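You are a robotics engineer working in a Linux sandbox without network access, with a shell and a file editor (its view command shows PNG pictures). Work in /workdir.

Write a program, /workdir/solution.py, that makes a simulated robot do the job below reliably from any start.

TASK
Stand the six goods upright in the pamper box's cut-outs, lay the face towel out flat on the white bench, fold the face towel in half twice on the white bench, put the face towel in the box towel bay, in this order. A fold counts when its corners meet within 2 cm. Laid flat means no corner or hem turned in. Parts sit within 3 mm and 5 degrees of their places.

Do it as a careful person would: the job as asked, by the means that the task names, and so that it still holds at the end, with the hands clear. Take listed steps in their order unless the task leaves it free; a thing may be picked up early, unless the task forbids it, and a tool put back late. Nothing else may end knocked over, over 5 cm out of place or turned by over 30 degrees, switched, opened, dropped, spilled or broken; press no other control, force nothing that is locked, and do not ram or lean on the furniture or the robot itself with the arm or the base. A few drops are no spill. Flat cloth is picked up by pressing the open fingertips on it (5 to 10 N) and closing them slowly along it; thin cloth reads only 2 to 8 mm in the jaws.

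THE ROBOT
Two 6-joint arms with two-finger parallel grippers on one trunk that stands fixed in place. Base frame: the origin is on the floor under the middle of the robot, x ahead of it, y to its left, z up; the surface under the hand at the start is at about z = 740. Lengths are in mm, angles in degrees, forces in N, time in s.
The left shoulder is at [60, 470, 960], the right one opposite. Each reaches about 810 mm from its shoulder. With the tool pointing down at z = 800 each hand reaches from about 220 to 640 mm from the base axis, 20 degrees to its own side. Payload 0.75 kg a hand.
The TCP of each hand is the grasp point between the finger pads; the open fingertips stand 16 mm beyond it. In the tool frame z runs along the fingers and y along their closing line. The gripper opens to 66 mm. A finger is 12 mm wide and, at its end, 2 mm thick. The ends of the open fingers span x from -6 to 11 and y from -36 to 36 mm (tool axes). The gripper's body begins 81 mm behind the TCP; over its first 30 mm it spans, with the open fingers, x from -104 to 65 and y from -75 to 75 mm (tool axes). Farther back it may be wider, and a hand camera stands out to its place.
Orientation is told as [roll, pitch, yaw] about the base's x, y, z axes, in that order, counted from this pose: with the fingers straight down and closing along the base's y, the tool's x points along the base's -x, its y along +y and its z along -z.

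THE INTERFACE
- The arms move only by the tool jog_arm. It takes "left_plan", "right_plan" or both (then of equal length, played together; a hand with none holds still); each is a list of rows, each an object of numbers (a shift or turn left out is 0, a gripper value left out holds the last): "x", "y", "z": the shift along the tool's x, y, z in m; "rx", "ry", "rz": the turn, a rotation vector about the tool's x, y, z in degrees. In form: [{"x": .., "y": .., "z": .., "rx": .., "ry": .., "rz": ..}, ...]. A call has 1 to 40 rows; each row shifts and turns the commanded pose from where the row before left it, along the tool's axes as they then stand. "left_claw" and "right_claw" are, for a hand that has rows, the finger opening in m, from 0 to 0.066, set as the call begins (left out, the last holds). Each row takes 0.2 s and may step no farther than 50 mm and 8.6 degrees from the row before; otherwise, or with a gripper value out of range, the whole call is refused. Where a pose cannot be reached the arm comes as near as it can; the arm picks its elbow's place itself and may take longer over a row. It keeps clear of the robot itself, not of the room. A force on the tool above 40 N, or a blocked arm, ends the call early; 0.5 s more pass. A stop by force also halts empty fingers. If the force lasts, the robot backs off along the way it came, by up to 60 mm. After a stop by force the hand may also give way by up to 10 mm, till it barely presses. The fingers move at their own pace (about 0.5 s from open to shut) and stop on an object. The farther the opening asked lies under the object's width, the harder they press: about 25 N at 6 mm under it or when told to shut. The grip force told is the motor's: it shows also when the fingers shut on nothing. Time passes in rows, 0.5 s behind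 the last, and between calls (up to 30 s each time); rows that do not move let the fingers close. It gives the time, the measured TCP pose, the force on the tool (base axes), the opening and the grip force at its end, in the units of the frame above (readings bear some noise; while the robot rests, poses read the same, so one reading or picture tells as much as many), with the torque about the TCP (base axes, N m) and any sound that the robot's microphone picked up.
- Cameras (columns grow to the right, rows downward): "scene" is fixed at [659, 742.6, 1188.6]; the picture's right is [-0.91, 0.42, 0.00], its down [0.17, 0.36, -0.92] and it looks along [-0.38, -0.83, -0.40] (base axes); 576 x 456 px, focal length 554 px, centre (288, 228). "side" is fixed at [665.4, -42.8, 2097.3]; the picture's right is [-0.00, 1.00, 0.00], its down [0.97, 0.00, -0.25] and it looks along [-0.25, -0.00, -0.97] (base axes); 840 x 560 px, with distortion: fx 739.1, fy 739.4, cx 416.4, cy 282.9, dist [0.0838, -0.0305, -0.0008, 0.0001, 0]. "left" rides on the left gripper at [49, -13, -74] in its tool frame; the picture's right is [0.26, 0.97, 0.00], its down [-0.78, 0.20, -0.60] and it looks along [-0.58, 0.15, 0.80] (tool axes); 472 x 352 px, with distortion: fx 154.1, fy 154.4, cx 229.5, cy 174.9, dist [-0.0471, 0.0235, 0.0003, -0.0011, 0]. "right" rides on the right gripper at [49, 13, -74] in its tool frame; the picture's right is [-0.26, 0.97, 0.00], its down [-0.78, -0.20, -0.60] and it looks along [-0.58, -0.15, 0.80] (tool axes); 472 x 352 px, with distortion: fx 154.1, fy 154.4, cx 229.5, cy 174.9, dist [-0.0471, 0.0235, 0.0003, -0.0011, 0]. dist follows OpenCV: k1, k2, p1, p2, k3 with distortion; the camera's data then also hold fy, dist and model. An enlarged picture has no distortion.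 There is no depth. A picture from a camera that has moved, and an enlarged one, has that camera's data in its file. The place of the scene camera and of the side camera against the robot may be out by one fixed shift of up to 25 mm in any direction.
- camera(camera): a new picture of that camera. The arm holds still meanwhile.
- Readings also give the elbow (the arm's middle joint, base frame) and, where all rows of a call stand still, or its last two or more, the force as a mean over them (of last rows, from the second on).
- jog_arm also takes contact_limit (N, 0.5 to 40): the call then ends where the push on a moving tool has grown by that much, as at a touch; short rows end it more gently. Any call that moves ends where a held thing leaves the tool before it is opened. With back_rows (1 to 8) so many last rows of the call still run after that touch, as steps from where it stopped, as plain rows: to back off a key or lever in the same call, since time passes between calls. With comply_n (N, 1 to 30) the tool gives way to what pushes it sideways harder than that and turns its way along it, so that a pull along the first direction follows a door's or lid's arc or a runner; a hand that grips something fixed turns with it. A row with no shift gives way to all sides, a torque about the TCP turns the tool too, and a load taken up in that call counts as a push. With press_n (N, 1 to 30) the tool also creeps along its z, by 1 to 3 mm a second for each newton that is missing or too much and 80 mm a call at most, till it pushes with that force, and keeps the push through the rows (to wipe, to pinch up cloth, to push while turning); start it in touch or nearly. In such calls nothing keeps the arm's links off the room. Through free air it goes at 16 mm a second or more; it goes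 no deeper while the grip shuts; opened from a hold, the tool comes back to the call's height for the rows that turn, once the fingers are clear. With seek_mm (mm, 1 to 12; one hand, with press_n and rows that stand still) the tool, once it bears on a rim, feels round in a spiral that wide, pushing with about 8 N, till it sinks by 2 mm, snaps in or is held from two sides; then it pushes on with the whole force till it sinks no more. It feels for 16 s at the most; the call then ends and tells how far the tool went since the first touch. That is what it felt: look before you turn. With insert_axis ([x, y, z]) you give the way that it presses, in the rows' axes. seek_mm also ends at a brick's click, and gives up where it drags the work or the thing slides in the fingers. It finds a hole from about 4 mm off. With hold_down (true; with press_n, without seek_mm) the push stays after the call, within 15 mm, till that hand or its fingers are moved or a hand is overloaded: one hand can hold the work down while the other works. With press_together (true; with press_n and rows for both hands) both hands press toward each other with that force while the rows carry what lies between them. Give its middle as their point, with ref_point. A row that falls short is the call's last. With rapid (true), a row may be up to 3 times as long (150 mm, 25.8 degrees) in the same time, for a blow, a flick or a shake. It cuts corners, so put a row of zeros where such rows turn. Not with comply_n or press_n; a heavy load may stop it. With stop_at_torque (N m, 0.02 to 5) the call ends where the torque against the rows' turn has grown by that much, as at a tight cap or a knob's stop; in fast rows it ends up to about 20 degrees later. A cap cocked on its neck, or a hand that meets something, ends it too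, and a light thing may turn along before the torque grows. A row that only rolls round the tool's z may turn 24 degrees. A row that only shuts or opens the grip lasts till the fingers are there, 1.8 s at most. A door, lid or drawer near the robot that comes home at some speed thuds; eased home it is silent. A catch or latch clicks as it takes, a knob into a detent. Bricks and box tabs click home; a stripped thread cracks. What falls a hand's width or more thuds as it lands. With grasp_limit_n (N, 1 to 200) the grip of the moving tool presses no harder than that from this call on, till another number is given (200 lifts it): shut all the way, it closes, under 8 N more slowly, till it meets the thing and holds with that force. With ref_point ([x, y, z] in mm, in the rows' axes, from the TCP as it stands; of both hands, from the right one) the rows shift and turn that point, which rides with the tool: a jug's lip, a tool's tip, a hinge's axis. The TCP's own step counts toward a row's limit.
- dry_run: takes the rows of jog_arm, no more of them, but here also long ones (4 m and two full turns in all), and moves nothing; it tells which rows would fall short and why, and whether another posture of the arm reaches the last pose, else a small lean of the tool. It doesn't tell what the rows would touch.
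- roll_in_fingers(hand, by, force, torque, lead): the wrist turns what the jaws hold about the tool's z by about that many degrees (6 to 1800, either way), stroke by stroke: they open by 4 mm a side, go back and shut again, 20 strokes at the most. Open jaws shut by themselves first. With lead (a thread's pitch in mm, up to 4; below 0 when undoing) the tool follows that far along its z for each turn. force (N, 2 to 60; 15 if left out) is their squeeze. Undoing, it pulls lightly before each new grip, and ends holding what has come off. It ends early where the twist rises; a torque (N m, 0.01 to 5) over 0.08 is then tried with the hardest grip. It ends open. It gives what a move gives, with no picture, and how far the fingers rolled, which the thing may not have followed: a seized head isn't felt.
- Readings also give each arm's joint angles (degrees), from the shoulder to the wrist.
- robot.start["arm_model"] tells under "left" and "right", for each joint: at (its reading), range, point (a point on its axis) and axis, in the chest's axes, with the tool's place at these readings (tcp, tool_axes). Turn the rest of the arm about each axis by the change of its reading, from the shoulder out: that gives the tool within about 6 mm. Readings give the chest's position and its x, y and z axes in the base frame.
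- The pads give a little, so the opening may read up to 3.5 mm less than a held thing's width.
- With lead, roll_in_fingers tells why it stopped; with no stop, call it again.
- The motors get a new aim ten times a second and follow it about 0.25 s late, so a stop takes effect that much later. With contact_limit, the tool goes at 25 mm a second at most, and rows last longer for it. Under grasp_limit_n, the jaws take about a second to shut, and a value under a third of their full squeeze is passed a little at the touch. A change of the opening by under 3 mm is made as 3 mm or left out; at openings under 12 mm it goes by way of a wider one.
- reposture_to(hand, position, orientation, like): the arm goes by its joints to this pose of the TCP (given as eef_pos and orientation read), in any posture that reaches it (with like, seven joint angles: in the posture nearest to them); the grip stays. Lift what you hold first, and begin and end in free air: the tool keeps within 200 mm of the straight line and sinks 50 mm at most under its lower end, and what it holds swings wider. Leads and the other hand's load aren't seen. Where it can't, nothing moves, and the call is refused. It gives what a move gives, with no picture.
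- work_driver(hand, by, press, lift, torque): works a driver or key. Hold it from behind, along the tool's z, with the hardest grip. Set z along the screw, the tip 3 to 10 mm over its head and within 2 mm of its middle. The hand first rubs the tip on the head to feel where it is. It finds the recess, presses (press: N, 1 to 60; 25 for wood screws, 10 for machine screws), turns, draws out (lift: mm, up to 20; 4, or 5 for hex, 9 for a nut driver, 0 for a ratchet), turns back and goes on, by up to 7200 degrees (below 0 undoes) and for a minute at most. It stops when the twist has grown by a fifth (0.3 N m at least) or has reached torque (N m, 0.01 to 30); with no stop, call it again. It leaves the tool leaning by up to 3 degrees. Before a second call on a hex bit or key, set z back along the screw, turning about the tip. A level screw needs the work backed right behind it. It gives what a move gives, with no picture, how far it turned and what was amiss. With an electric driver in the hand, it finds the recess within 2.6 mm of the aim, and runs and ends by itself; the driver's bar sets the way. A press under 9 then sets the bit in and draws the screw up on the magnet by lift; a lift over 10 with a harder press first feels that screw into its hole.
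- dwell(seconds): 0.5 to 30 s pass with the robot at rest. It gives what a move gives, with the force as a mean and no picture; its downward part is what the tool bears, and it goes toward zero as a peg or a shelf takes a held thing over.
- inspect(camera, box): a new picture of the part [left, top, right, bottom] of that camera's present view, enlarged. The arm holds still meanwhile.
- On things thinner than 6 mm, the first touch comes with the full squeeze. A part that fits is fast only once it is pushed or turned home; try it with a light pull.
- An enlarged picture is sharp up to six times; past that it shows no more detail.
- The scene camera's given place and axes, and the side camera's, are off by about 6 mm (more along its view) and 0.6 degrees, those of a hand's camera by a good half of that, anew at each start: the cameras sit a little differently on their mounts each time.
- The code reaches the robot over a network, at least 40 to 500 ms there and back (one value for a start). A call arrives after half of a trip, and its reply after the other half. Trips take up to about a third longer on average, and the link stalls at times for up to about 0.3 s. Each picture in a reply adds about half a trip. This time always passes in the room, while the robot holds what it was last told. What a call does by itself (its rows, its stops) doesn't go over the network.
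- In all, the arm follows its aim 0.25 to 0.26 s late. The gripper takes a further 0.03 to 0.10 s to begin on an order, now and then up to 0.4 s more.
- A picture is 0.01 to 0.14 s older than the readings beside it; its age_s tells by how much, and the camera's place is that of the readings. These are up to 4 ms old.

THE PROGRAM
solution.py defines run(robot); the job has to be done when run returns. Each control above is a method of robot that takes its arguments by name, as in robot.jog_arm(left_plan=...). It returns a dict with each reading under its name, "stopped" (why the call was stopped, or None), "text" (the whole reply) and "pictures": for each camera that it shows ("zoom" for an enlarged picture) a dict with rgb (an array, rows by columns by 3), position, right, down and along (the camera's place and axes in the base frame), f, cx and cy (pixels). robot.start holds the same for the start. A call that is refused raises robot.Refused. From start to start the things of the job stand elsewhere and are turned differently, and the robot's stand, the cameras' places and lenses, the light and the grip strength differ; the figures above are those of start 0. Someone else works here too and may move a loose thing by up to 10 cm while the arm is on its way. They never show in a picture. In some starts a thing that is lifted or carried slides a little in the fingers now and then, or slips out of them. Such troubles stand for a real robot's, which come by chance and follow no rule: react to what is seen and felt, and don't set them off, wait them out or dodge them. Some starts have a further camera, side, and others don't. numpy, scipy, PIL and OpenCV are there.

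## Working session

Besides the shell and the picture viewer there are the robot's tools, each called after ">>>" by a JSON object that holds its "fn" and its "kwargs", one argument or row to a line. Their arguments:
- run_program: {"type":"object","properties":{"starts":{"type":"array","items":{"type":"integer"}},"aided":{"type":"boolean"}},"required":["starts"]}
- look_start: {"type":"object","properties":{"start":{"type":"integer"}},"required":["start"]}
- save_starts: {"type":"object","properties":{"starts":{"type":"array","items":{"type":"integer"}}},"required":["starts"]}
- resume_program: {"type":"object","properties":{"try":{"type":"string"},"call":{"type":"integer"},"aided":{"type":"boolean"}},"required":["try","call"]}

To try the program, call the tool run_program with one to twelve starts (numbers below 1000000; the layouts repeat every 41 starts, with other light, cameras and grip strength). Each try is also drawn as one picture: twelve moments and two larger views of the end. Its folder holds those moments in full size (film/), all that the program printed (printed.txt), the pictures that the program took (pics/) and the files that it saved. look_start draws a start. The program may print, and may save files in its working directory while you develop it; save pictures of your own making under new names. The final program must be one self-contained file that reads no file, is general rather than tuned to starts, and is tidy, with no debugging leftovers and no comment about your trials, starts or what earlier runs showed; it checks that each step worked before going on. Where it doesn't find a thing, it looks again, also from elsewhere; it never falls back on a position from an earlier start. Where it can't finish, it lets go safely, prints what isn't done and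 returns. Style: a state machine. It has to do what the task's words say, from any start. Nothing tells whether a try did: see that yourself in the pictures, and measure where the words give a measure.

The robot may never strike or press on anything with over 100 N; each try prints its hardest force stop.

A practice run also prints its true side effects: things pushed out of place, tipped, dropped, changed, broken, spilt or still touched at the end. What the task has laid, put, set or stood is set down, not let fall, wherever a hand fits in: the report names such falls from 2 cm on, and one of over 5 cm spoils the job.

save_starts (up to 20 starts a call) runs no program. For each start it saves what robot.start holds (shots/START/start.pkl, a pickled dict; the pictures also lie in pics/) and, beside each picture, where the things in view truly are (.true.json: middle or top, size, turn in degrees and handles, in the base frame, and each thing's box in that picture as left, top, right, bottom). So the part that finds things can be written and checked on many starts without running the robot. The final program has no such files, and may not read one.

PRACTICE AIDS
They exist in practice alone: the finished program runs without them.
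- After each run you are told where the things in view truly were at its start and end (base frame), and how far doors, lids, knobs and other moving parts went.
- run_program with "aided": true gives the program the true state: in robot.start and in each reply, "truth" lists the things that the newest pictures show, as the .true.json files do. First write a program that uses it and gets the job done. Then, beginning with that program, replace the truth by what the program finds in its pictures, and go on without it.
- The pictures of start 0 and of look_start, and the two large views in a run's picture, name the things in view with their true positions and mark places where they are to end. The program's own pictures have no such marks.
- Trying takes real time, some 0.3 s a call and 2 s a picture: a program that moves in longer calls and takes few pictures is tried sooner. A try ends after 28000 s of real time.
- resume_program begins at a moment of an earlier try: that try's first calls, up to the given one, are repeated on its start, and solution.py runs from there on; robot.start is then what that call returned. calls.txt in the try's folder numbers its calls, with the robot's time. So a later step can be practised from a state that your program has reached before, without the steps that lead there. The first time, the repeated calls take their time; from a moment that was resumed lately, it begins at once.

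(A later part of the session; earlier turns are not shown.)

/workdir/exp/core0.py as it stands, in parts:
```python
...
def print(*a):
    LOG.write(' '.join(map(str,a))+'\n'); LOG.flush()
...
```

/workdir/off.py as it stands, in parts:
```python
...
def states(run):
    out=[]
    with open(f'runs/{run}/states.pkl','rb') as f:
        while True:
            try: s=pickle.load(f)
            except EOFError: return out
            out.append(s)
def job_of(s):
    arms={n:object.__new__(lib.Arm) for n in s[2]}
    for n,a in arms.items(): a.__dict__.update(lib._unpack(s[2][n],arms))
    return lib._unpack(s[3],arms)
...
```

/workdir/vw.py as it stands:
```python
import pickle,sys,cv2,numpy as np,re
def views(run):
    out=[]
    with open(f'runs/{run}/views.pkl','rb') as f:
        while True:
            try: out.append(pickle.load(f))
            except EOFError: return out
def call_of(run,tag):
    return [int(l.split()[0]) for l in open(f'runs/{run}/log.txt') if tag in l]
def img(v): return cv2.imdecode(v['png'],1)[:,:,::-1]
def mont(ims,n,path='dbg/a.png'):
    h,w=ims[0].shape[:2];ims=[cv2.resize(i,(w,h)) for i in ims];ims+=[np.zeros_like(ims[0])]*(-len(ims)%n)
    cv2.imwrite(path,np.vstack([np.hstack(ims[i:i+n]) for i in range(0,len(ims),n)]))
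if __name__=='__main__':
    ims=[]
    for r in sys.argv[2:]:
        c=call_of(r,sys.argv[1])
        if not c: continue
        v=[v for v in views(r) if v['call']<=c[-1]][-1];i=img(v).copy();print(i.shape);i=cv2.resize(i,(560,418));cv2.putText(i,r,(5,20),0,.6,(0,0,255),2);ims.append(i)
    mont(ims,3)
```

```bash
cd /workdir && cat spr.py && python3 - 086 < spr.py | cut -c1-260
```

```text
import sys,glob,re,numpy as np,ast
def corners(l):
    m=re.search(r'T (\[\[.*\]\])',l);return np.array(ast.literal_eval(m[1].replace(' ',',')),float)
rows=[]
for d in sorted(sum([glob.glob(f'runs/{a}*') for a in sys.argv[1:]],[])):
    L=open(d+'/log.txt').read().splitlines();on=False;n=0
    for l in L:
        w=l.split()
        if w[2]=='tips' and '| T' in l: C=corners(l);tips=[list(map(float,t.split())) for t in re.findall(r'\[([^\[\]]*)\]',l[:l.index('|')])];op=re.search(r'open (\S+)',l)[1]
        if w[2]=='pair': P=np.array([list(map(float,t.split())) for t in re.findall(r'\[([^\[\]]*)\]',l)])
        if w[2]=='==' and w[3]=='spread': on=True;n+=1;pin='';half='';call=w[0]
        if on and w[2]=='pinched': pin=re.findall(r'\[(-?[\d.]+) ',l[:l.index('|')])
        if on and w[2]=='hang': half=w[3]
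        if on and w[2] in('laid','TROUBLE'):
            on=False;D=np.linalg.norm(P[:,None,:2]-C[:,:2],axis=2);k=D.argmin(1)
            mer=[min(tips,key=lambda t:np.hypot(t[0]-p[0],t[1]-p[1]))[3] for p in P]
            res=re.search(r'open (\S+)',l)[1] if w[2]=='laid' else 'X '+' '.join(w[3:])[:30]
            kind='nocorner' if D.min(1).max()>15 else 'diag' if (k[0]-k[1])%2==0 else 'adj'
            rows.append((kind,res,f"{d[5:].replace('_start','s')}@{call}#{n} from {op} k{k} d{D.min(1).round()} m{mer} sep {np.linalg.norm(P[0]-P[1]):.0f} jaw {' '.join(pin)} half {half}"))
for r in sorted(rows):
    if not(r[0]=='adj' and r[1][0]!='X' and float(r[1])>=.95): print(*r)
print('good adj',[r[2].split(' half ')[1] for r in rows if r[0]=='adj' and r[1][0]!='X' and float(r[1])>=.95])
adj 0.39 086s3@664#6 from 0.29 k[2 3] d[4. 8.] m[0.43, 0.19] sep 280 jaw 7.4 2.4 half 132
adj 0.43 086s13@209#1 from 0.27 k[3 2] d[5. 5.] m[0.82, 0.72] sep 231 jaw 3.4 4.7 half 132
adj 0.45 086s13@689#6 from 0.35 k[0 1] d[6. 6.] m[0.52, 0.41] sep 282 jaw 3.1 3.4 half 138
adj 0.48 086s39@234#1 from 0.28 k[3 2] d[4. 3.] m[0.65, 0.54] sep 240 jaw 3.0 7.4 half 138
adj 0.48 086s4@497#3 from 0.31 k[2 3] d[12. 12.] m[0.36, 0.6] sep 143 jaw 5.3 3.9 half 120
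adj 0.51 086s39@482#4 from 0.51 k[3 2] d[1. 2.] m[0.44, 0.12] sep 281 jaw 6.7 3.2 half 132
adj 0.52 086s39@583#5 from 0.52 k[3 2] d[ 2. 12.] m[0.55, 0.08] sep 301 jaw 6.5 2.3 half 144
adj 0.53 086s39@686#6 from 0.53 k[3 2] d[ 2. 13.] m[0.55, 0.21] sep 298 jaw 8.0 1.7 half 144
adj 0.79 086s3@240#1 from 0.25 k[3 2] d[5. 3.] m[0.41, 0.51] sep 208 jaw 4.8 4.6 half 120
adj 0.8 086s4@607#7 from 0.49 k[2 3] d[11. 10.] m[0.06, 0.79] sep 284 jaw 3.1 1.7 half 138
adj 0.94 086s24@365#3 from 0.77 k[0 3] d[4. 4.] m[0.7, 0.61] sep 298 jaw 4.1 3.7 half 132
adj X a pose is out of reach 086s4@547#4 from 0.49 k[0 3] d[12.  9.] m[0.21, 0.72] sep 271 jaw  half 
adj X a pose is out of reach 086s4@567#5 from 0.49 k[0 3] d[12. 10.] m[0.22, 0.71] sep 271 jaw  half 
adj X stopped in row 26 (left hand): 086s1@629#5 from 0.7 k[2 1] d[8. 4.] m[0.83, 0.77] sep 147 jaw 2.7 6.5 half 
adj X stopped in row 9 (left hand):  086s1@550#3 from 0.39 k[2 3] d[6. 4.] m[0.83, 0.6] sep 211 jaw 7.0 3.8 half 
adj X the fingers have no hold of th 086s39@742#7 from 0.52 k[3 2] d[11. 14.] m[0.4, 0.14] sep 296 jaw 0.8 2.1 half 
adj X the fingers have no hold of th 086s4@661#8 from 0.8 k[2 3] d[13.  9.] m[0.24, 0.51] sep 300 jaw 2.8 0.0 half 
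diag 0.26 086s3@539#4 from 0.27 k[1 3] d[6. 7.] m[0.26, 0.69] sep 262 jaw 7.9 3.1 half 132
diag 0.27 086s3@511#3 from 0.31 k[1 3] d[5. 2.] m[0.39, 0.82] sep 169 jaw 9.6 4.8 half 126
diag 0.36 086s3@692#7 from 0.39 k[1 3] d[8. 6.] m[0.53, 0.07] sep 309 jaw 3.8 2.4 half 180
diag 0.49 086s39@289#2 from 0.48 k[0 2] d[3. 2.] m[0.61, 0.35] sep 274 jaw 6.1 4.4 half 180
diag 0.51 086s35@501#2 from 0.25 k[0 2] d[ 2. 11.] m[0.41, 0.23] sep 232 jaw 2.3 4.2 half 132
nocorner 0.22 086s6@553#2 from 0.23 k[2 1] d[  7. 151.] m[0.19, 0.25] sep 188 jaw 2.5 8.4 half 120
nocorner 0.23 086s1@678#6 from 0.21 k[2 1] d[50. 72.] m[0.2, 0.2] sep 150 jaw 10.4 6.1 half 120
nocorner 0.27 086s3@568#5 from 0.26 k[0 3] d[104.   3.] m[0.39, 0.55] sep 152 jaw 8.9 2.4 half 120
nocorner 0.3 086s37@502#2 from 0.29 k[2 3] d[74.  4.] m[0.3, 0.77] sep 221 jaw 9.2 4.6 half 120
nocorner 0.31 086s1@706#7 from 0.23 k[0 2] d[58.  2.] m[0.26, 0.71] sep 235 jaw 6.5 8.2 half 138
nocorner 0.31 086s37@529#3 from 0.3 k[2 3] d[54.  3.] m[0.5, 0.76] sep 229 jaw 7.8 3.0 half 120
nocorner 0.31 086s4@448#2 from 0.28 k[2 3] d[75. 12.] m[0.19, 0.81] sep 215 jaw 6.3 3.8 half 120
nocorner 0.33 086s3@729#8 from 0.36 k[1 2] d[ 16. 132.] m[0.05, 0.11] sep 323 jaw 1.9 8.4 half 174
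nocorner 0.33 086s6@581#3 from 0.22 k[0 3] d[ 46. 159.] m[0.14, 0.15] sep 205 jaw 2.2 4.2 half 120
nocorner 0.34 086s37@556#4 from 0.31 k[2 3] d[56.  3.] m[0.24, 0.85] sep 225 jaw 6.5 3.5 half 120
nocorner 0.35 086s13@649#5 from 0.49 k[0 2] d[  7. 146.] m[0.84, 0.7] sep 318 jaw 4.0 6.5 half 162
nocorner 0.45 086s13@584#4 from 0.28 k[3 2] d[142.   4.] m[0.32, 0.74] sep 212 jaw 3.1 6.8 half 156
nocorner 0.51 086s40@225#1 from 0.25 k[0 1] d[ 4. 72.] m[0.75, 0.2] sep 223 jaw 4.1 10.6 half 144
nocorner 0.52 086s39@402#3 from 0.5 k[3 2] d[ 5. 16.] m[0.57, 0.07] sep 284 jaw 8.2 4.4 half 132
nocorner 0.56 086s24@304#2 from 0.64 k[0 1] d[ 5. 82.] m[0.78, 0.21] sep 321 jaw 4.1 6.8 half 180
nocorner 0.59 086s24@248#1 from 0.28 k[3 1] d[ 2. 71.] m[0.8, 0.27] sep 226 jaw 3.7 7.5 half 144
nocorner 0.62 086s6@608#4 from 0.33 k[1 3] d[ 1. 97.] m[0.85, 0.36] sep 230 jaw 4.2 8.7 half 150
nocorner 0.68 086s1@577#4 from 0.49 k[1 3] d[77. 66.] m[0.29, 0.33] sep 280 jaw 7.4 8.6 half 126
nocorner 0.8 086s13@315#2 from 0.43 k[3 1] d[ 7. 66.] m[0.79, 0.59] sep 315 jaw 3.7 5.0 half 180
nocorner 0.99 086s4@253#1 from 0.26 k[3 2] d[59.  9.] m[0.4, 0.74] sep 194 jaw 5.7 4.3 half 120
nocorner X a pose is out of reach 086s2@448#2 from 0.2 k[3 0] d[128.  59.] m[0.18, 0.13] sep 174 jaw 2.3 9.5 half 120
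nocorner X a pose is out of reach 086s4@587#6 from 0.49 k[0 3] d[91. 10.] m[0.14, 0.8] sep 267 jaw  half 
nocorner X stopped in row 15 (left hand): 086s1@478#2 from 0.17 k[3 3] d[ 85. 126.] m[0.29, 0.07] sep 167 jaw 6.7 9.9 half 
good adj ['132', '144', '138', '138', '144', '132', '138', '132', '138', '144', '138', '132']
```

```bash
cd /workdir && cat snaps.py; cat sum.py; cat off.py; cat exp/r.py; cat exp/p.py; ls runs | tail -20
```

```text
import sys,glob,cv2,numpy as np
# snaps.py RUNPREFIX tag [size] : one snap per run
sz=int(sys.argv[3]) if len(sys.argv)>3 else 400
ims=[]
for d in sorted(glob.glob(f'runs/{sys.argv[1]}*')):
    for tag in sys.argv[2].split(','):
        for f in sorted(glob.glob(f'{d}/s*_{tag}.jpg'))[-int(sys.argv[4]) if len(sys.argv)>4 else -1:]:
            im=cv2.imread(f);k=sz/max(im.shape[1],im.shape[0]*4/3);im=cv2.resize(im,None,fx=k,fy=k,interpolation=cv2.INTER_AREA)
            c=np.zeros((sz*3//4+1,sz+1,3),np.uint8);c[:im.shape[0],:im.shape[1]]=im
            cv2.putText(c,d[5:].replace('_start',' s')+' '+tag,(3,16),0,.55,(0,0,255),2);ims.append(c)
n=1604//(sz+1)
while len(ims)%n: ims.append(ims[0]*0)
cv2.imwrite('dbg/a.png',np.vstack([np.hstack(ims[i:i+n]) for i in range(0,len(ims),n)]))
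import sys,re,glob
# sum.py first last : compact story of each run
a,b=int(sys.argv[1]),int(sys.argv[2])
AB=dict(inspect_towel='i',choose_tips='t',spread='S',bring_flat='b',fold_once='F1',fold='F',bring_half='h',fold_again='F2',bring_quarter='q',stow='ST',return_box='R',park_box='P',survey='sv',recover='',choose='',pick='',insert='+',set_down='sd',shift_box='sb',calibrate='c',check_goods='cg',inspect_bay='ib',unfold='U',finish='fin')
for d in sorted(glob.glob('runs/[0-9]*')):
    n=int(d[5:8])
    if not a<=n<=b: continue
    try: L=open(d+'/log.txt').read().splitlines()
    except Exception: print(d,'no log');continue
    out=[]
    for l in L:
        w=l.split()
        if w[2]=='==':
            t=AB.get(w[3],w[3])
            if t in('P','F','F1','F2','ST'): t+='@'+w[0]
            if t: out.append(t)
        elif w[2]=='TROUBLE': out.append('!!'+w[0]+'<'+' '.join(w[3:])[:46]+'>')
        elif w[2]=='laid': out.append('('+(re.search(r'open (\S+)',l) or [0,'?'])[1]+')')
        elif w[2]=='fold1': out.append(l[l.find('ERR')+15:] if 'ERR' in l else '')
        elif w[2] in('fold2','stowed'): out.append('{'+(re.search(r'SPREAD (\S+)',l) or [0,'BAD'])[1]+'}')
    print(d[5:],L[-1].split()[1]+'s',' '.join(out).replace('+ +','++').replace('+ +','++'))
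import lib,pickle,cv2,copy,numpy as np
from vw import views as _views, mont
exec(open('exp/hook.py').read(),lib.__dict__)
lib._CLK[0]=-1
def states(run):
    out=[]
    with open(f'runs/{run}/states.pkl','rb') as f:
        while True:
            try: s=pickle.load(f)
            except EOFError: return out
            out.append(s)
def job_of(s):
    arms={n:object.__new__(lib.Arm) for n in s[2]}
    for n,a in arms.items(): a.__dict__.update(lib._unpack(s[2][n],arms))
    return lib._unpack(s[3],arms)
def view(v,job):
    arm=copy.copy(getattr(job.rig,v['name']));arm.reading=v['reading'];arm.opening=v['opening'];arm.offsets=v['offsets'];arm.camera=v['camera']
    L=v['lens'];p=dict(rgb=cv2.imdecode(v['png'],1),f=L['focal'][0],fy=L['focal'][1],cx=L['centre'][0],cy=L['centre'][1],dist=L['dist'])
    w=lib.View(p,arm);w.call=v['call'];w.towel=v.get('towel');return w
def overlay(v,items,others=(),scale=1):
    im=cv2.resize(v.rgb[:,:,::-1],None,fx=scale,fy=scale,interpolation=cv2.INTER_CUBIC)
    for sh,T in items:
        for p in v.edges(sh,T,others)[1]: cv2.circle(im,(int(p[0]*scale),int(p[1]*scale)),1,(0,0,255),-1)
    return im
def run(robot):
    job,_=load_state(robot,RUN,CALL);_JOB[0]=job
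    for k,v in dict(towel_place=np.array([400.0,280.0,BENCH]),open_side=0.,looks=0,ironed=0,folds=0,troubles=0,way_down=None,look_again=job.inspect_towel).items():
        if not hasattr(job,k): setattr(job,k,v)
    try: job.work(getattr(job,FROM or _))
    except _Until: pass
CYCLES[0]=2
VARIANTS[:]=[dict(A=108),dict(A=86),dict(in3=46,wide=(50,47,54),A=102,end3=68),dict(A=68)]
085_start24
085_start29
085_start30
085_start31
085_start34
085_start35
085_start37
085_start38
086_start1
086_start13
086_start2
086_start24
086_start3
086_start35
086_start37
086_start39
086_start4
086_start40
086_start5
086_start6
```

```bash
cd /workdir && python3 - 0 < /dev/null; python3 - 06 07 08 < spr.py | awk '{print}' | grep -v '086s' | cut -c1-200 | tail -60; python3 - 086_start39 laid 400 12 < snaps.py; ls runs/086_start39 | head -40
```

```text
adj 0.39 069s0@229#1 from 0.27 k[3 2] d[2. 1.] m[0.82, 0.53] sep 220 jaw 4.3 5.9 half 132
adj 0.42 069s13@209#1 from 0.27 k[3 2] d[5. 5.] m[0.81, 0.73] sep 231 jaw 4.0 4.7 half 138
adj 0.55 069s30@209#1 from 0.24 k[3 2] d[6. 7.] m[0.85, 0.32] sep 222 jaw 5.8 9.9 half 132
adj 0.57 085s30@209#1 from 0.24 k[3 2] d[8. 9.] m[0.87, 0.3] sep 222 jaw 4.2 10.6 half 132
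adj 0.86 085s38@217#1 from 0.26 k[3 2] d[3. 2.] m[0.8, 0.64] sep 228 jaw 4.5 3.8 half 132
adj X stopped in row 1 (right hand): 069s24@499#4 from 0.95 k[2 3] d[4. 8.] m[0.76, 0.56] sep 298 jaw 4.1 4.4 half 150
adj X stopped in row 4 (right hand): 085s21@200#1 from 0.27 k[3 2] d[4. 5.] m[0.79, 0.8] sep 231 jaw 4.9 3.0 half 
adj X stopped in row 5 (right hand): 085s17@203#1 from 0.26 k[3 2] d[5. 5.] m[0.6, 0.83] sep 221 jaw 3.8 6.4 half 
adj X the fingers have no hold of th 085s29@338#2 from 0.76 k[3 0] d[6. 1.] m[0.34, 0.63] sep 302 jaw 0.0 3.8 half 
adj X the fingers have no hold of th 085s29@408#3 from 0.77 k[3 0] d[2. 4.] m[0.41, 0.75] sep 298 jaw 0.0 4.3 half 
diag 0.49 069s29@534#3 from 0.38 k[0 2] d[1. 1.] m[0.75, 0.61] sep 239 jaw 6.9 6.0 half 144
diag 0.51 085s21@562#4 from 0.47 k[1 3] d[3. 8.] m[0.78, 0.78] sep 324 jaw 4.0 3.7 half 180
nocorner 0.38 069s29@509#2 from 0.26 k[0 3] d[127. 116.] m[0.48, 0.21] sep 218 jaw 9.8 4.2 half 120
nocorner 0.38 085s38@595#4 from 0.29 k[0 2] d[144.   1.] m[0.21, 0.88] sep 225 jaw 7.7 3.8 half 174
nocorner 0.43 069s33@248#1 from 0.29 k[0 1] d[ 5. 70.] m[0.82, 0.28] sep 232 jaw 4.2 8.3 half 180
nocorner 0.62 085s34@434#3 from 0.34 k[2 0] d[ 3. 61.] m[0.74, 0.33] sep 224 jaw 3.9 7.6 half 180
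nocorner 0.69 069s13@262#2 from 0.42 k[3 1] d[ 9. 75.] m[0.67, 0.47] sep 323 jaw 4.0 7.4 half 162
nocorner 0.69 085s29@260#1 from 0.27 k[3 1] d[ 2. 83.] m[0.83, 0.19] sep 202 jaw 4.5 7.3 half 150
nocorner 0.71 085s18@221#1 from 0.24 k[3 1] d[ 3. 85.] m[0.81, 0.21] sep 247 jaw 3.8 4.6 half 168
nocorner 0.71 085s38@629#5 from 0.38 k[0 1] d[108.  10.] m[0.33, 0.44] sep 312 jaw 3.5 3.8 half 168
nocorner 0.77 085s29@431#4 from 0.75 k[3 2] d[  2. 134.] m[0.42, 0.32] sep 321 jaw 4.9 8.1 half 156
nocorner 0.8 069s28@325#1 from 0.24 k[3 1] d[ 2. 90.] m[0.82, 0.26] sep 239 jaw 3.8 4.6 half 132
nocorner 0.8 069s33@404#3 from 0.22 k[3 1] d[56. 38.] m[0.22, 0.27] sep 147 jaw 5.1 8.7 half 126
nocorner 0.8 085s17@250#2 from 0.33 k[3 2] d[134.   6.] m[0.75, 0.79] sep 206 jaw 5.2 4.1 half 168
nocorner 0.82 069s24@227#1 from 0.28 k[3 1] d[ 1. 71.] m[0.82, 0.24] sep 228 jaw 5.4 6.5 half 150
nocorner 0.82 069s24@408#3 from 0.38 k[1 0] d[ 9. 34.] m[0.75, 0.54] sep 222 jaw 3.7 7.1 half 120
nocorner 0.9 085s21@294#2 from 0.47 k[3 2] d[107.   2.] m[0.74, 0.63] sep 273 jaw 6.2 3.4 half 156
nocorner 0.9 085s34@209#1 from 0.24 k[3 1] d[37. 87.] m[0.57, 0.44] sep 247 jaw 7.1 3.7 half 150
nocorner 0.92 069s29@366#1 from 0.29 k[0 3] d[49.  1.] m[0.3, 0.84] sep 223 jaw 6.1 3.9 half 132
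nocorner 0.97 069s30@286#2 from 0.6 k[3 0] d[ 8. 34.] m[0.72, 0.42] sep 267 jaw 2.9 7.0 half 132
nocorner X stopped in row 21 (left hand): 069s33@335#2 from 0.44 k[1 2] d[ 3. 82.] m[0.47, 0.21] sep 178 jaw 7.8 1.9 half 
good adj ['126', '132', '138', '144', '132', '138', '150', '144', '138', '132', '138', '138', '138', '144', '144', '138', '144', '144', '144', '126', '132', '138', '138', '132', '144', '138', '138', '
calls.txt
film
film.png
log.txt
pics
printed.txt
replies.txt
s01_laid.jpg
s02_laid.jpg
s03_laid.jpg
s04_laid.jpg
s05_laid.jpg
s06_laid.jpg
solution.py
states.pkl
views.pkl
```

View /workdir/dbg/a.png

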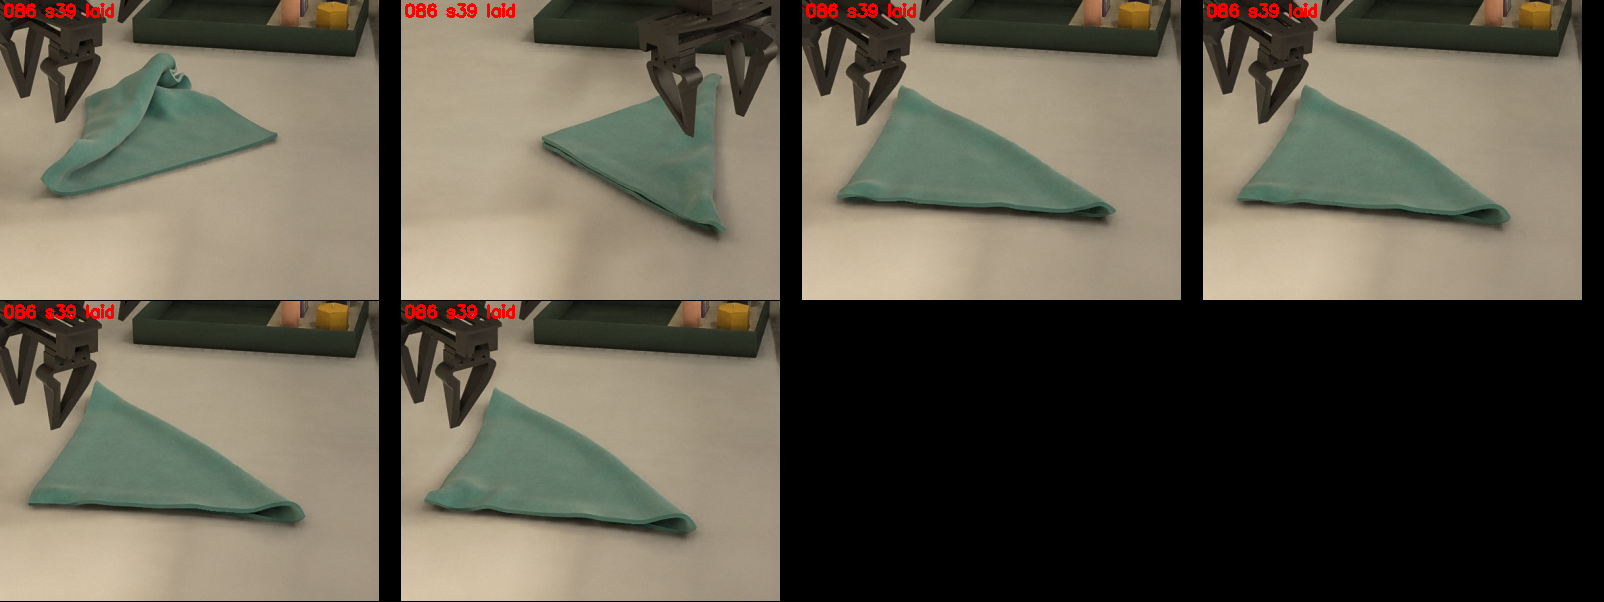

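```bash
cd /workdir && grep -n -A40 '== spread' runs/086_start40/log.txt | grep -v ' hang ' | cut -c1-330 | head -60; python3 - <<'E'
import off
for r in ['086_start40']:
    s=off.states(r);j=off.job_of(s[-3]);print(r,j.front)
E
```

```text
171:225   362 == spread 
172-230   377 down ('left', '[-1.57 2.17 0.08]', '[-8.0 10.5 13.9]') ('right', '[-0.99 0.48 1.92]', '[-2.1 -3.9 11.0]')
173-230   377 jaws 
174-231   379 jaws [4.1 10.6] [3.95 2.55 -0.09] [-0.3 1.12 2.21] 
175-231   379 pinched [[4.1 21.8] [10.6 19.8]] | T [[350 110 747] [362 -57 743] [395 -30 745] [291 -3 653]] open 0.22 top 788.0
181-239   397 lying -1 [331.95 161.19 752.11] [332.82 -122.77 753.12]
182-244   402 laid | T [[313 168 747] [448 -85 768] [254 -20 743] [527 -35 745]] open 0.51 top 781.0
183-244   402 == inspect_towel 
184-256   438 towel [369.84 -14.37 740.0] 0.49 1.00 4
185-256   438 == choose_tips 
186-256   438 tips [251.97 -20.34 -48.96 0.8] [527.61 -34.81 174.27 0.77] [449.24 -96.33 157.1 0.14] [282.37 -142.15 59.89 0.11] [295.58 -154.54 68.24 0.1] [312.54 169.41 -67.86 0.07] | T [[313 168 747] [448 -85 768] [254 -20 743] [527 -35 745]] open 0.51 top 781.0
187-256   438 pair [251.97 -20.34 740.0] [527.61 -34.81 740.0] False
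188-256   438 pair [527.61 -34.81 740.0] [251.97 -20.34 740.0] False
189-256   438 pair [251.97 -20.34 740.0] [282.37 -142.15 740.0] False
190-256   438 pair [251.97 -20.34 740.0] [449.24 -96.33 740.0] False
191-256   438 pair [251.97 -20.34 740.0] [295.58 -154.54 740.0] False
192-256   438 pair [527.61 -34.81 740.0] [282.37 -142.15 740.0] False
193-259   475 down ('left', '[-1.2 2.78 -5.6]', '[-1.5 1.7 3.9]')
194-267   481 touch 4.06 [-4.6 6.2 16.2] 
195-268   484 dragged left 7 [1.64 -3.78 5.15] [5.8 -7.2 -0.1]  ERR(right,left) [-84.0 -44.0] [154.0 -74.0]
196-269   486 == inspect_towel 
197-279   501 towel [353.67 74.61 740.0] 0.47 1.00 4
198-279   501 == choose_tips 
199-279   501 tips [499.16 37.94 169.61 0.78] [254.78 -43.2 39.31 0.21] [426.54 -22.31 153.64 0.17] [411.72 -22.69 150.72 0.16] [306.85 264.03 -79.17 0.07] | T [[305 263 748] [412 -6 772] [262 69 688] [498 37 745]] open 0.48 top 772.0
200-279   501 pair [499.16 37.94 740.0] [254.78 -43.2 740.0] False
201-279   501 pair [306.85 264.03 740.0] [499.16 37.94 740.0] False
202-283   521 down ('right', '[-1.47 -0.84 -4.18]', '[1.5 0.1 4.2]')
203-290   527 touch 8.24 [-3.5 -5.6 10.5] 
204-291   528 dragged right 7 [-1.43 -0.52 4.46] [4.8 9.7 -5.1]  ERR(right,left) [96.0 -15.0] [-69.0 -79.0] [0.0 -181.0]
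205-292   530 == inspect_towel 
206-308   557 TROUBLE the towel is not to be seen
207-308   557 == recover 
208-312   561 == inspect_towel 
209-328   588 TROUBLE the towel is not to be seen
210-328   588 == recover 
211-332   592 == inspect_towel 
086_start40 296
```

```bash
cd /workdir && cat src/10_arm.py src/50_rig.py
```

```text
# ------------------------------------------------------------------ geometry

UP = np.array([0.0, 0.0, 1.0])
FINGERTIPS = np.array([3.4, 0.0, 16.0])


class Trouble(Exception):
    """A step that did not work; the state machine decides how to go on."""


class Stopped(Trouble):
    """A move that the robot ended early."""


def first(entry):
    return entry[0]


def unit(v):
    return np.asarray(v, float) / (np.linalg.norm(v, axis=-1, keepdims=True) + 1e-12)


def wrap(angle, period=360.0):
    return (angle + period / 2) % period - period / 2


def heading(v):
    return float(np.degrees(np.arctan2(v[1], v[0])))


def toward(angle):
    return np.array([np.cos(np.radians(angle)), np.sin(np.radians(angle)), 0.0])


def at_height(p, z):
    return np.array([p[0], p[1], z], float)


def turn(vector):
    return Rotation.from_rotvec(vector, degrees=True).as_matrix()


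def turn_vector(matrix):
    return Rotation.from_matrix(matrix).as_rotvec(degrees=True)


def pose(place=(0, 0, 0), axes=None):
    T = np.eye(4)
    T[:3, 3] = place
    if axes is not None:
        T[:3, :3] = axes
    return T


def about(axis, angle):
    """The pose that is turned about axis 0, 1 or 2."""
    c, s = np.cos(np.radians(angle)), np.sin(np.radians(angle))
    i, j = (axis + 1) % 3, (axis + 2) % 3
    T = np.eye(4)
    T[i, i], T[i, j], T[j, i], T[j, j] = c, -s, s, c
    return T


def inverse(T):
    return pose(-T[:3, :3].T @ T[:3, 3], T[:3, :3].T)


def apply(T, points):
    return np.asarray(points, float) @ T[:3, :3].T + T[:3, 3]


def shifted(T, shift):
    return pose(T[:3, 3] + shift, T[:3, :3])


def nudge(change):
    """The pose made of a shift and a turn vector."""
    return pose(change[:3], turn(change[3:]))


def difference(A, B):
    """The shift and the turn vector that lead from A to B, in the axes of A."""
    change = inverse(A) @ B
    return np.concatenate([change[:3, 3], turn_vector(change[:3, :3])])


def upright(place, yaw):
    return pose(place) @ about(2, yaw)


def yaw_of(T):
    return heading(T[:2, 0])


def lean_of(T):
    return float(np.degrees(np.arccos(np.clip(T[2, 2], -1, 1))))


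def lies(T):
    return lean_of(T) > 45


def blend(A, B, share):
    part = turn(turn_vector(B[:3, :3] @ A[:3, :3].T) * share)
    return pose(A[:3, 3] + share * (B[:3, 3] - A[:3, 3]), part @ A[:3, :3])


def tool(place, facing, tilt=0.0):
    """A tool pose whose camera looks along `facing`; with tilt the fingers point that way too."""
    return pose(place) @ about(2, facing) @ about(1, 180 - tilt)


def tips_at(place, facing, lean=0.0, way=0.0):
    """The tool pose that has the fingertips at a place, leaning so that they point toward `way`."""
    return pose(place, turn(lean * toward(way - 90))) @ tool([0, 0, 0], facing) @ pose(-FINGERTIPS)


# ------------------------------------------------------------------ arms


def told_pose(picture):
    axes = Rotation.from_matrix(np.transpose([picture["right"], picture["down"], picture["along"]]))
    return pose(picture["position"], axes.as_matrix())


class Lens:
    """How points in a camera's frame map to its pixels."""

    def __init__(self, picture):
        self.size = np.array(np.shape(picture["rgb"])[1::-1])
        self.focal = np.array([picture["f"], picture.get("fy", picture["f"])])
        self.centre = np.array([picture["cx"], picture["cy"]])
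        self.dist = np.array(picture.get("dist", np.zeros(5)), float)

    def project(self, points):
        x, y = np.moveaxis(points[..., :2] / np.maximum(points[..., 2:], 1e-3), -1, 0).clip(-9, 9)
        k1, k2, p1, p2, k3 = self.dist
        r2 = np.minimum(x * x + y * y, 4)
        scale = 1 + r2 * (k1 + r2 * (k2 + r2 * k3))
        bent = [x * scale + 2 * p1 * x * y + p2 * (r2 + 2 * x * x), y * scale + p1 * (r2 + 2 * y * y) + 2 * p2 * x * y]
        return np.stack(bent, -1) * self.focal + self.centre

    def rays(self, pixels):
        flat = (np.reshape(pixels, (-1, 1, 2)) - self.centre) / self.focal
        straight = cv2.undistortPoints(flat, np.eye(3), self.dist)[:, 0]
        return unit(np.column_stack([straight, np.ones(len(straight))]))


class Arm:
    """Kinematics and state of one arm.

    The joints are: azimuth, lean of the upper arm, bend of the elbow, roll of the forearm, pitch
    and roll of the wrist. They truly stand `offsets` away from where the motors read them. `goal`
    is the true pose that is wanted and `aim` what the robot was told to get there.
    """

    def __init__(self, name, start):
        model = start["arm_model"][name]
        points = np.array(model["point"]) + start["chest position"]
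        self.name = name
        self.side = 1 if name == "left" else -1
        self.shoulder = points[1]
        self.upper = np.linalg.norm(points[3] - points[1])
        self.fore = np.linalg.norm(points[5] - points[3])
        self.hand = np.linalg.norm(np.array(model["tcp"]) - model["point"][5])
        self.offsets = np.zeros(6)
        self.read(start)
        self.camera = self.camera_as_told = inverse(self.reading) @ told_pose(start["pictures"][name])
        self.lens = Lens(start["pictures"][name])
        self.halt()
        used = [0, 1, 3, 4, 5, 6]
        zero = np.array(model["at"])[used] - self.joints(self.reading)
        zero[[0, 3, 5]] = 0
        self.limits = np.array(model["range"])[used] - zero[:, None]

    def read(self, reply):
        angles = Rotation.from_euler("xyz", reply[self.name + "_orientation"], degrees=True)
        self.reading = pose(reply[self.name + "_eef_pos"], angles.as_matrix()) @ about(1, 180)
        self.force = np.array(reply[self.name + "_contact_force"])
        self.opening = reply[self.name + "_gripper_width"]
        self.squeeze = reply[self.name + "_grip_force"]

    def forward(self, q):
        elbow = upright(self.shoulder, q[0]) @ about(1, q[1]) @ pose(UP * self.upper)
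        wrist = elbow @ about(1, q[2]) @ pose(UP * self.fore)
        return wrist @ about(2, q[3]) @ about(1, q[4]) @ about(2, q[5]) @ pose(UP * self.hand)

    def wrist(self, T):
        return T[:3, 3] - self.hand * T[:3, 2] - self.shoulder

    def forearm(self, T):
        """Points from the wrist toward the elbow."""
        azimuth, lean = self.joints(T)[:2]
        elbow = apply(about(2, azimuth) @ about(1, lean), UP * self.upper)
        return self.shoulder + np.linspace(self.wrist(T), elbow, 6)[:4]

    def joints(self, T):
        w = self.wrist(T)
        a, b, d = self.upper, self.fore, np.linalg.norm(w)
        bend = np.arccos(np.clip((d * d - a * a - b * b) / (2 * a * b), -1, 1))
        lean = np.arctan2(np.hypot(w[0], w[1]), w[2]) - np.arctan2(b * np.sin(bend), a + b * np.cos(bend))
        R = (about(2, heading(w)) @ about(1, np.degrees(lean + bend)))[:3, :3].T @ T[:3, :3]
        rest = np.arctan2(R[1, 2], R[0, 2]), np.arccos(np.clip(R[2, 2], -1, 1)), np.arctan2(R[2, 1], -R[2, 0])
        return np.array([heading(w), *np.degrees([lean, bend, *rest])])

    def ease(self, T):
        """Degrees by which the pose stays off joint limits, a straight elbow and a straight wrist."""
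        q = self.joints(T) - self.offsets
        room = np.minimum(q - self.limits[:, 0], self.limits[:, 1] - q).min()
        beyond = max(0.0, np.linalg.norm(self.wrist(T)) - self.upper - self.fore)
        return min(room - 3, (q[2] - 18) / 2, q[4] - 15, 100 - abs(q[3])) - beyond

    def ease_along(self, poses):
        """The least ease of poses between which the wrist must not roll the long way round."""
        rolls = [self.joints(T)[5] for T in poses]
        return min(100 - abs(np.diff(rolls)).max(initial=0), *map(self.ease, poses))

    def within_reach(self, T):
        """The pose, drawn toward the shoulder if the elbow would have to be straight."""
        w = self.wrist(T)
        most = np.sqrt(max((self.upper + self.fore - 6) ** 2 - w[2] ** 2, 1))
        return shifted(T, -toward(heading(w)) * max(0.0, np.hypot(w[0], w[1]) - most))

    def reaching(self, place, facing, least=0):
        """The pose with the fingertips at a place that leans outward no more than the reach demands."""
        tried = []
        for lean in range(least, 60, 5):
            T = tips_at(place, facing, lean, self.bearing(place))
            tried.append((self.ease(T), T))
            if tried[-1][0] > 4:
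                break
        return max(tried, key=first)[1]

    def leg(self, A, B):
        """The way from A to B as a function of the share gone; wide turns go the way the joints can."""
        a, b = self.joints(A), self.joints(B)
        if abs(b[5] - a[5]) < 100:
            return lambda share: blend(A, B, share)
        return lambda share: pose(blend(A, B, share)[:3, 3], self.forward(a + share * (b - a))[:3, :3])

    def bearing(self, place):
        return heading(np.asarray(place)[:2] - self.shoulder[:2])

    def distance(self, place):
        return float(np.linalg.norm(np.asarray(place)[:2] - self.shoulder[:2]))

    def truly(self, reading):
        return self.forward(self.joints(reading) + self.offsets)

    @property
    def now(self):
        return self.truly(self.reading)

    @property
    def tips(self):
        return apply(self.now, FINGERTIPS)

    def halt(self):
        self.aim, self.goal = self.reading, self.now
        self.trim, self.slack = np.zeros(6), np.zeros(6)

    def command(self, T, press=0.0):
        """The aim for the next goal: each joint is told to lead by what weight and friction take away."""
        q = self.joints(self.within_reach(T))
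        lever = self.distance(T[:3, 3] - 100 * T[:3, 2]) / 1000
        lead = np.array([0.15, 0.26 - lever + press, -0.11, 0.2, 0.27, 0.22])
        play = np.array([0.28, 3.6 * lever - 0.13, 0.9, 0.36, 0.48, 0.45])
        self.slack = np.clip(self.slack + 5 * (q - self.joints(self.within_reach(self.goal))), -play, 0)
        self.goal = T
        return self.within_reach(self.forward(q - self.offsets + lead + self.slack + self.trim))

    def learn(self, gain=1.0):
        """Make later aims allow for what the joints now lack, in free air."""
        lack = self.joints(self.within_reach(self.goal)) - self.joints(self.now)
        self.trim = (self.trim + gain * lack).clip(-1.2, 1.2)


def row(before, after):
    values = difference(before, after) / [1000, 1000, 1000, 1, 1, 1]
    return dict(zip(("x", "y", "z", "rx", "ry", "rz"), map(float, values)))

# ------------------------------------------------------------------ moving and looking


class Rig:
    """The robot's controls, in true poses."""

    def __init__(self, robot):
        self.robot = robot
        self.left, self.right = self.arms = [Arm(name, robot.start) for name in ("left", "right")]

    def take(self, reply):
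        for arm in self.arms:
            arm.read(reply)
        return reply

    def play(self, paths, claws=None, **options):
        """Send {arm: aims}, all equally many."""
        aims = {arm: [arm.aim] for arm in paths}
        for step in zip(*paths.values()):
            parts = max(rows_for(aims[arm][-1], aim, 49, 8.4) for arm, aim in zip(paths, step))
            for arm, aim in zip(paths, step):
                aims[arm] += [blend(aims[arm][-1], aim, (k + 1) / parts) for k in range(parts)]
        for begin in range(0, len(aims[arm]) - 1, 40):
            call = {arm.name + "_claw": float(np.clip(width, 0, 66)) / 1000 for arm, width in (claws or {}).items()}
            for arm in paths:
                part = aims[arm][begin:begin + 41]
                call[arm.name + "_plan"] = [row(*pair) for pair in zip(part, part[1:])]
                arm.aim = part[-1]
            reply = self.take(self.robot.jog_arm(**call, **options))
            if reply["stopped"] or "out of reach" in reply["text"]:
                for arm in paths:
                    arm.halt()
                raise Stopped(reply["stopped"] or "a pose is out of reach")

    def move(self, routes, speed=30.0, claws=None, press=0.0, **options):
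        """Take each arm of {arm: true poses} along straight lines through its poses, leg by leg together.

        The speed is in mm a row. With `press` the shoulder leads downward by so many degrees more.
        """
        paths = {arm: [] for arm in routes}
        for ends in zip(*routes.values()):
            legs = {arm: arm.leg(arm.goal, end) for arm, end in zip(routes, ends)}
            count = max(rows_for(way(s), way(s + 0.2), speed / 5, 1.0) for way in legs.values() for s in (0, 0.4, 0.8))
            steps = np.arange(1, count + 1) / count
            for arm, way in legs.items():
                paths[arm] += [arm.command(way(s), press) for s in steps - 0.08 * np.sin(2 * np.pi * steps)]
        self.play(paths, claws, **options)

    def travel(self, targets, height, speed=30.0, claws=None):
        """Go to {arm: true pose}, and sideways only at this height or above it."""
        routes = {}
        for arm, T in targets.items():
            routes[arm] = [shifted(end, UP * max(0.0, height - end[2, 3])) for end in (arm.goal, T)] + [T]
            arm.trim = np.zeros(6)
        self.move(routes, speed, claws)

    def shift(self, arm, by, speed=20.0, **options):
        self.move({arm: [shifted(arm.goal, by)]}, speed, **options)

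    def grip(self, claws, **options):
        self.play({arm: [arm.aim] * 3 for arm in claws}, claws, **options)

    def correct(self, arms, tolerance, tries=2):
        """Work off what the soft joints leave between the goals and where the tools are."""
        for _ in range(tries):
            astray = [arm for arm in arms if np.linalg.norm(arm.goal[:3, 3] - arm.now[:3, 3]) > tolerance]
            if not astray:
                return
            for arm in astray:
                arm.learn()
            self.play({arm: [arm.command(arm.goal)] for arm in astray})

    def resync(self, *arms):
        """Tell the arms, which are in free air, their aims anew."""
        for arm in arms:
            arm.halt()
            angles = Rotation.from_matrix((arm.aim @ about(1, -180))[:3, :3]).as_euler("xyz", degrees=True)
            self.take(self.robot.reposture_to(hand=arm.name, position=arm.aim[:3, 3].tolist(), orientation=angles.tolist()))

    def look(self, arm, at=None):
        """A picture of the hand's camera, enlarged round the points `at` if given."""
        if at is None:
            picture = self.robot.camera(camera=arm.name)["pictures"][arm.name]
        else:
            pixels = arm.lens.project(apply(inverse(arm.now @ arm.camera), at))
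            size = arm.lens.size
            half = size * np.clip((np.ptp(pixels, axis=0) / size).max(), 0.2, 1) / 2
            middle = np.clip((pixels.min(0) + pixels.max(0)) / 2, half, size - half)
            box = [int(round(edge)) for edge in (*(middle - half), *(middle + half))]
            picture = self.robot.inspect(camera=arm.name, box=box)["pictures"]["zoom"]
        arm.reading = told_pose(picture) @ inverse(arm.camera_as_told)
        return View(picture, arm)


def rows_for(A, B, shift, angle):
    """How many rows lead from A to B if each may shift and turn so far."""
    sizes = np.linalg.norm(difference(A, B).reshape(2, 3), axis=1)
    return max(1, int(np.ceil((sizes / [shift, angle]).max())))
```

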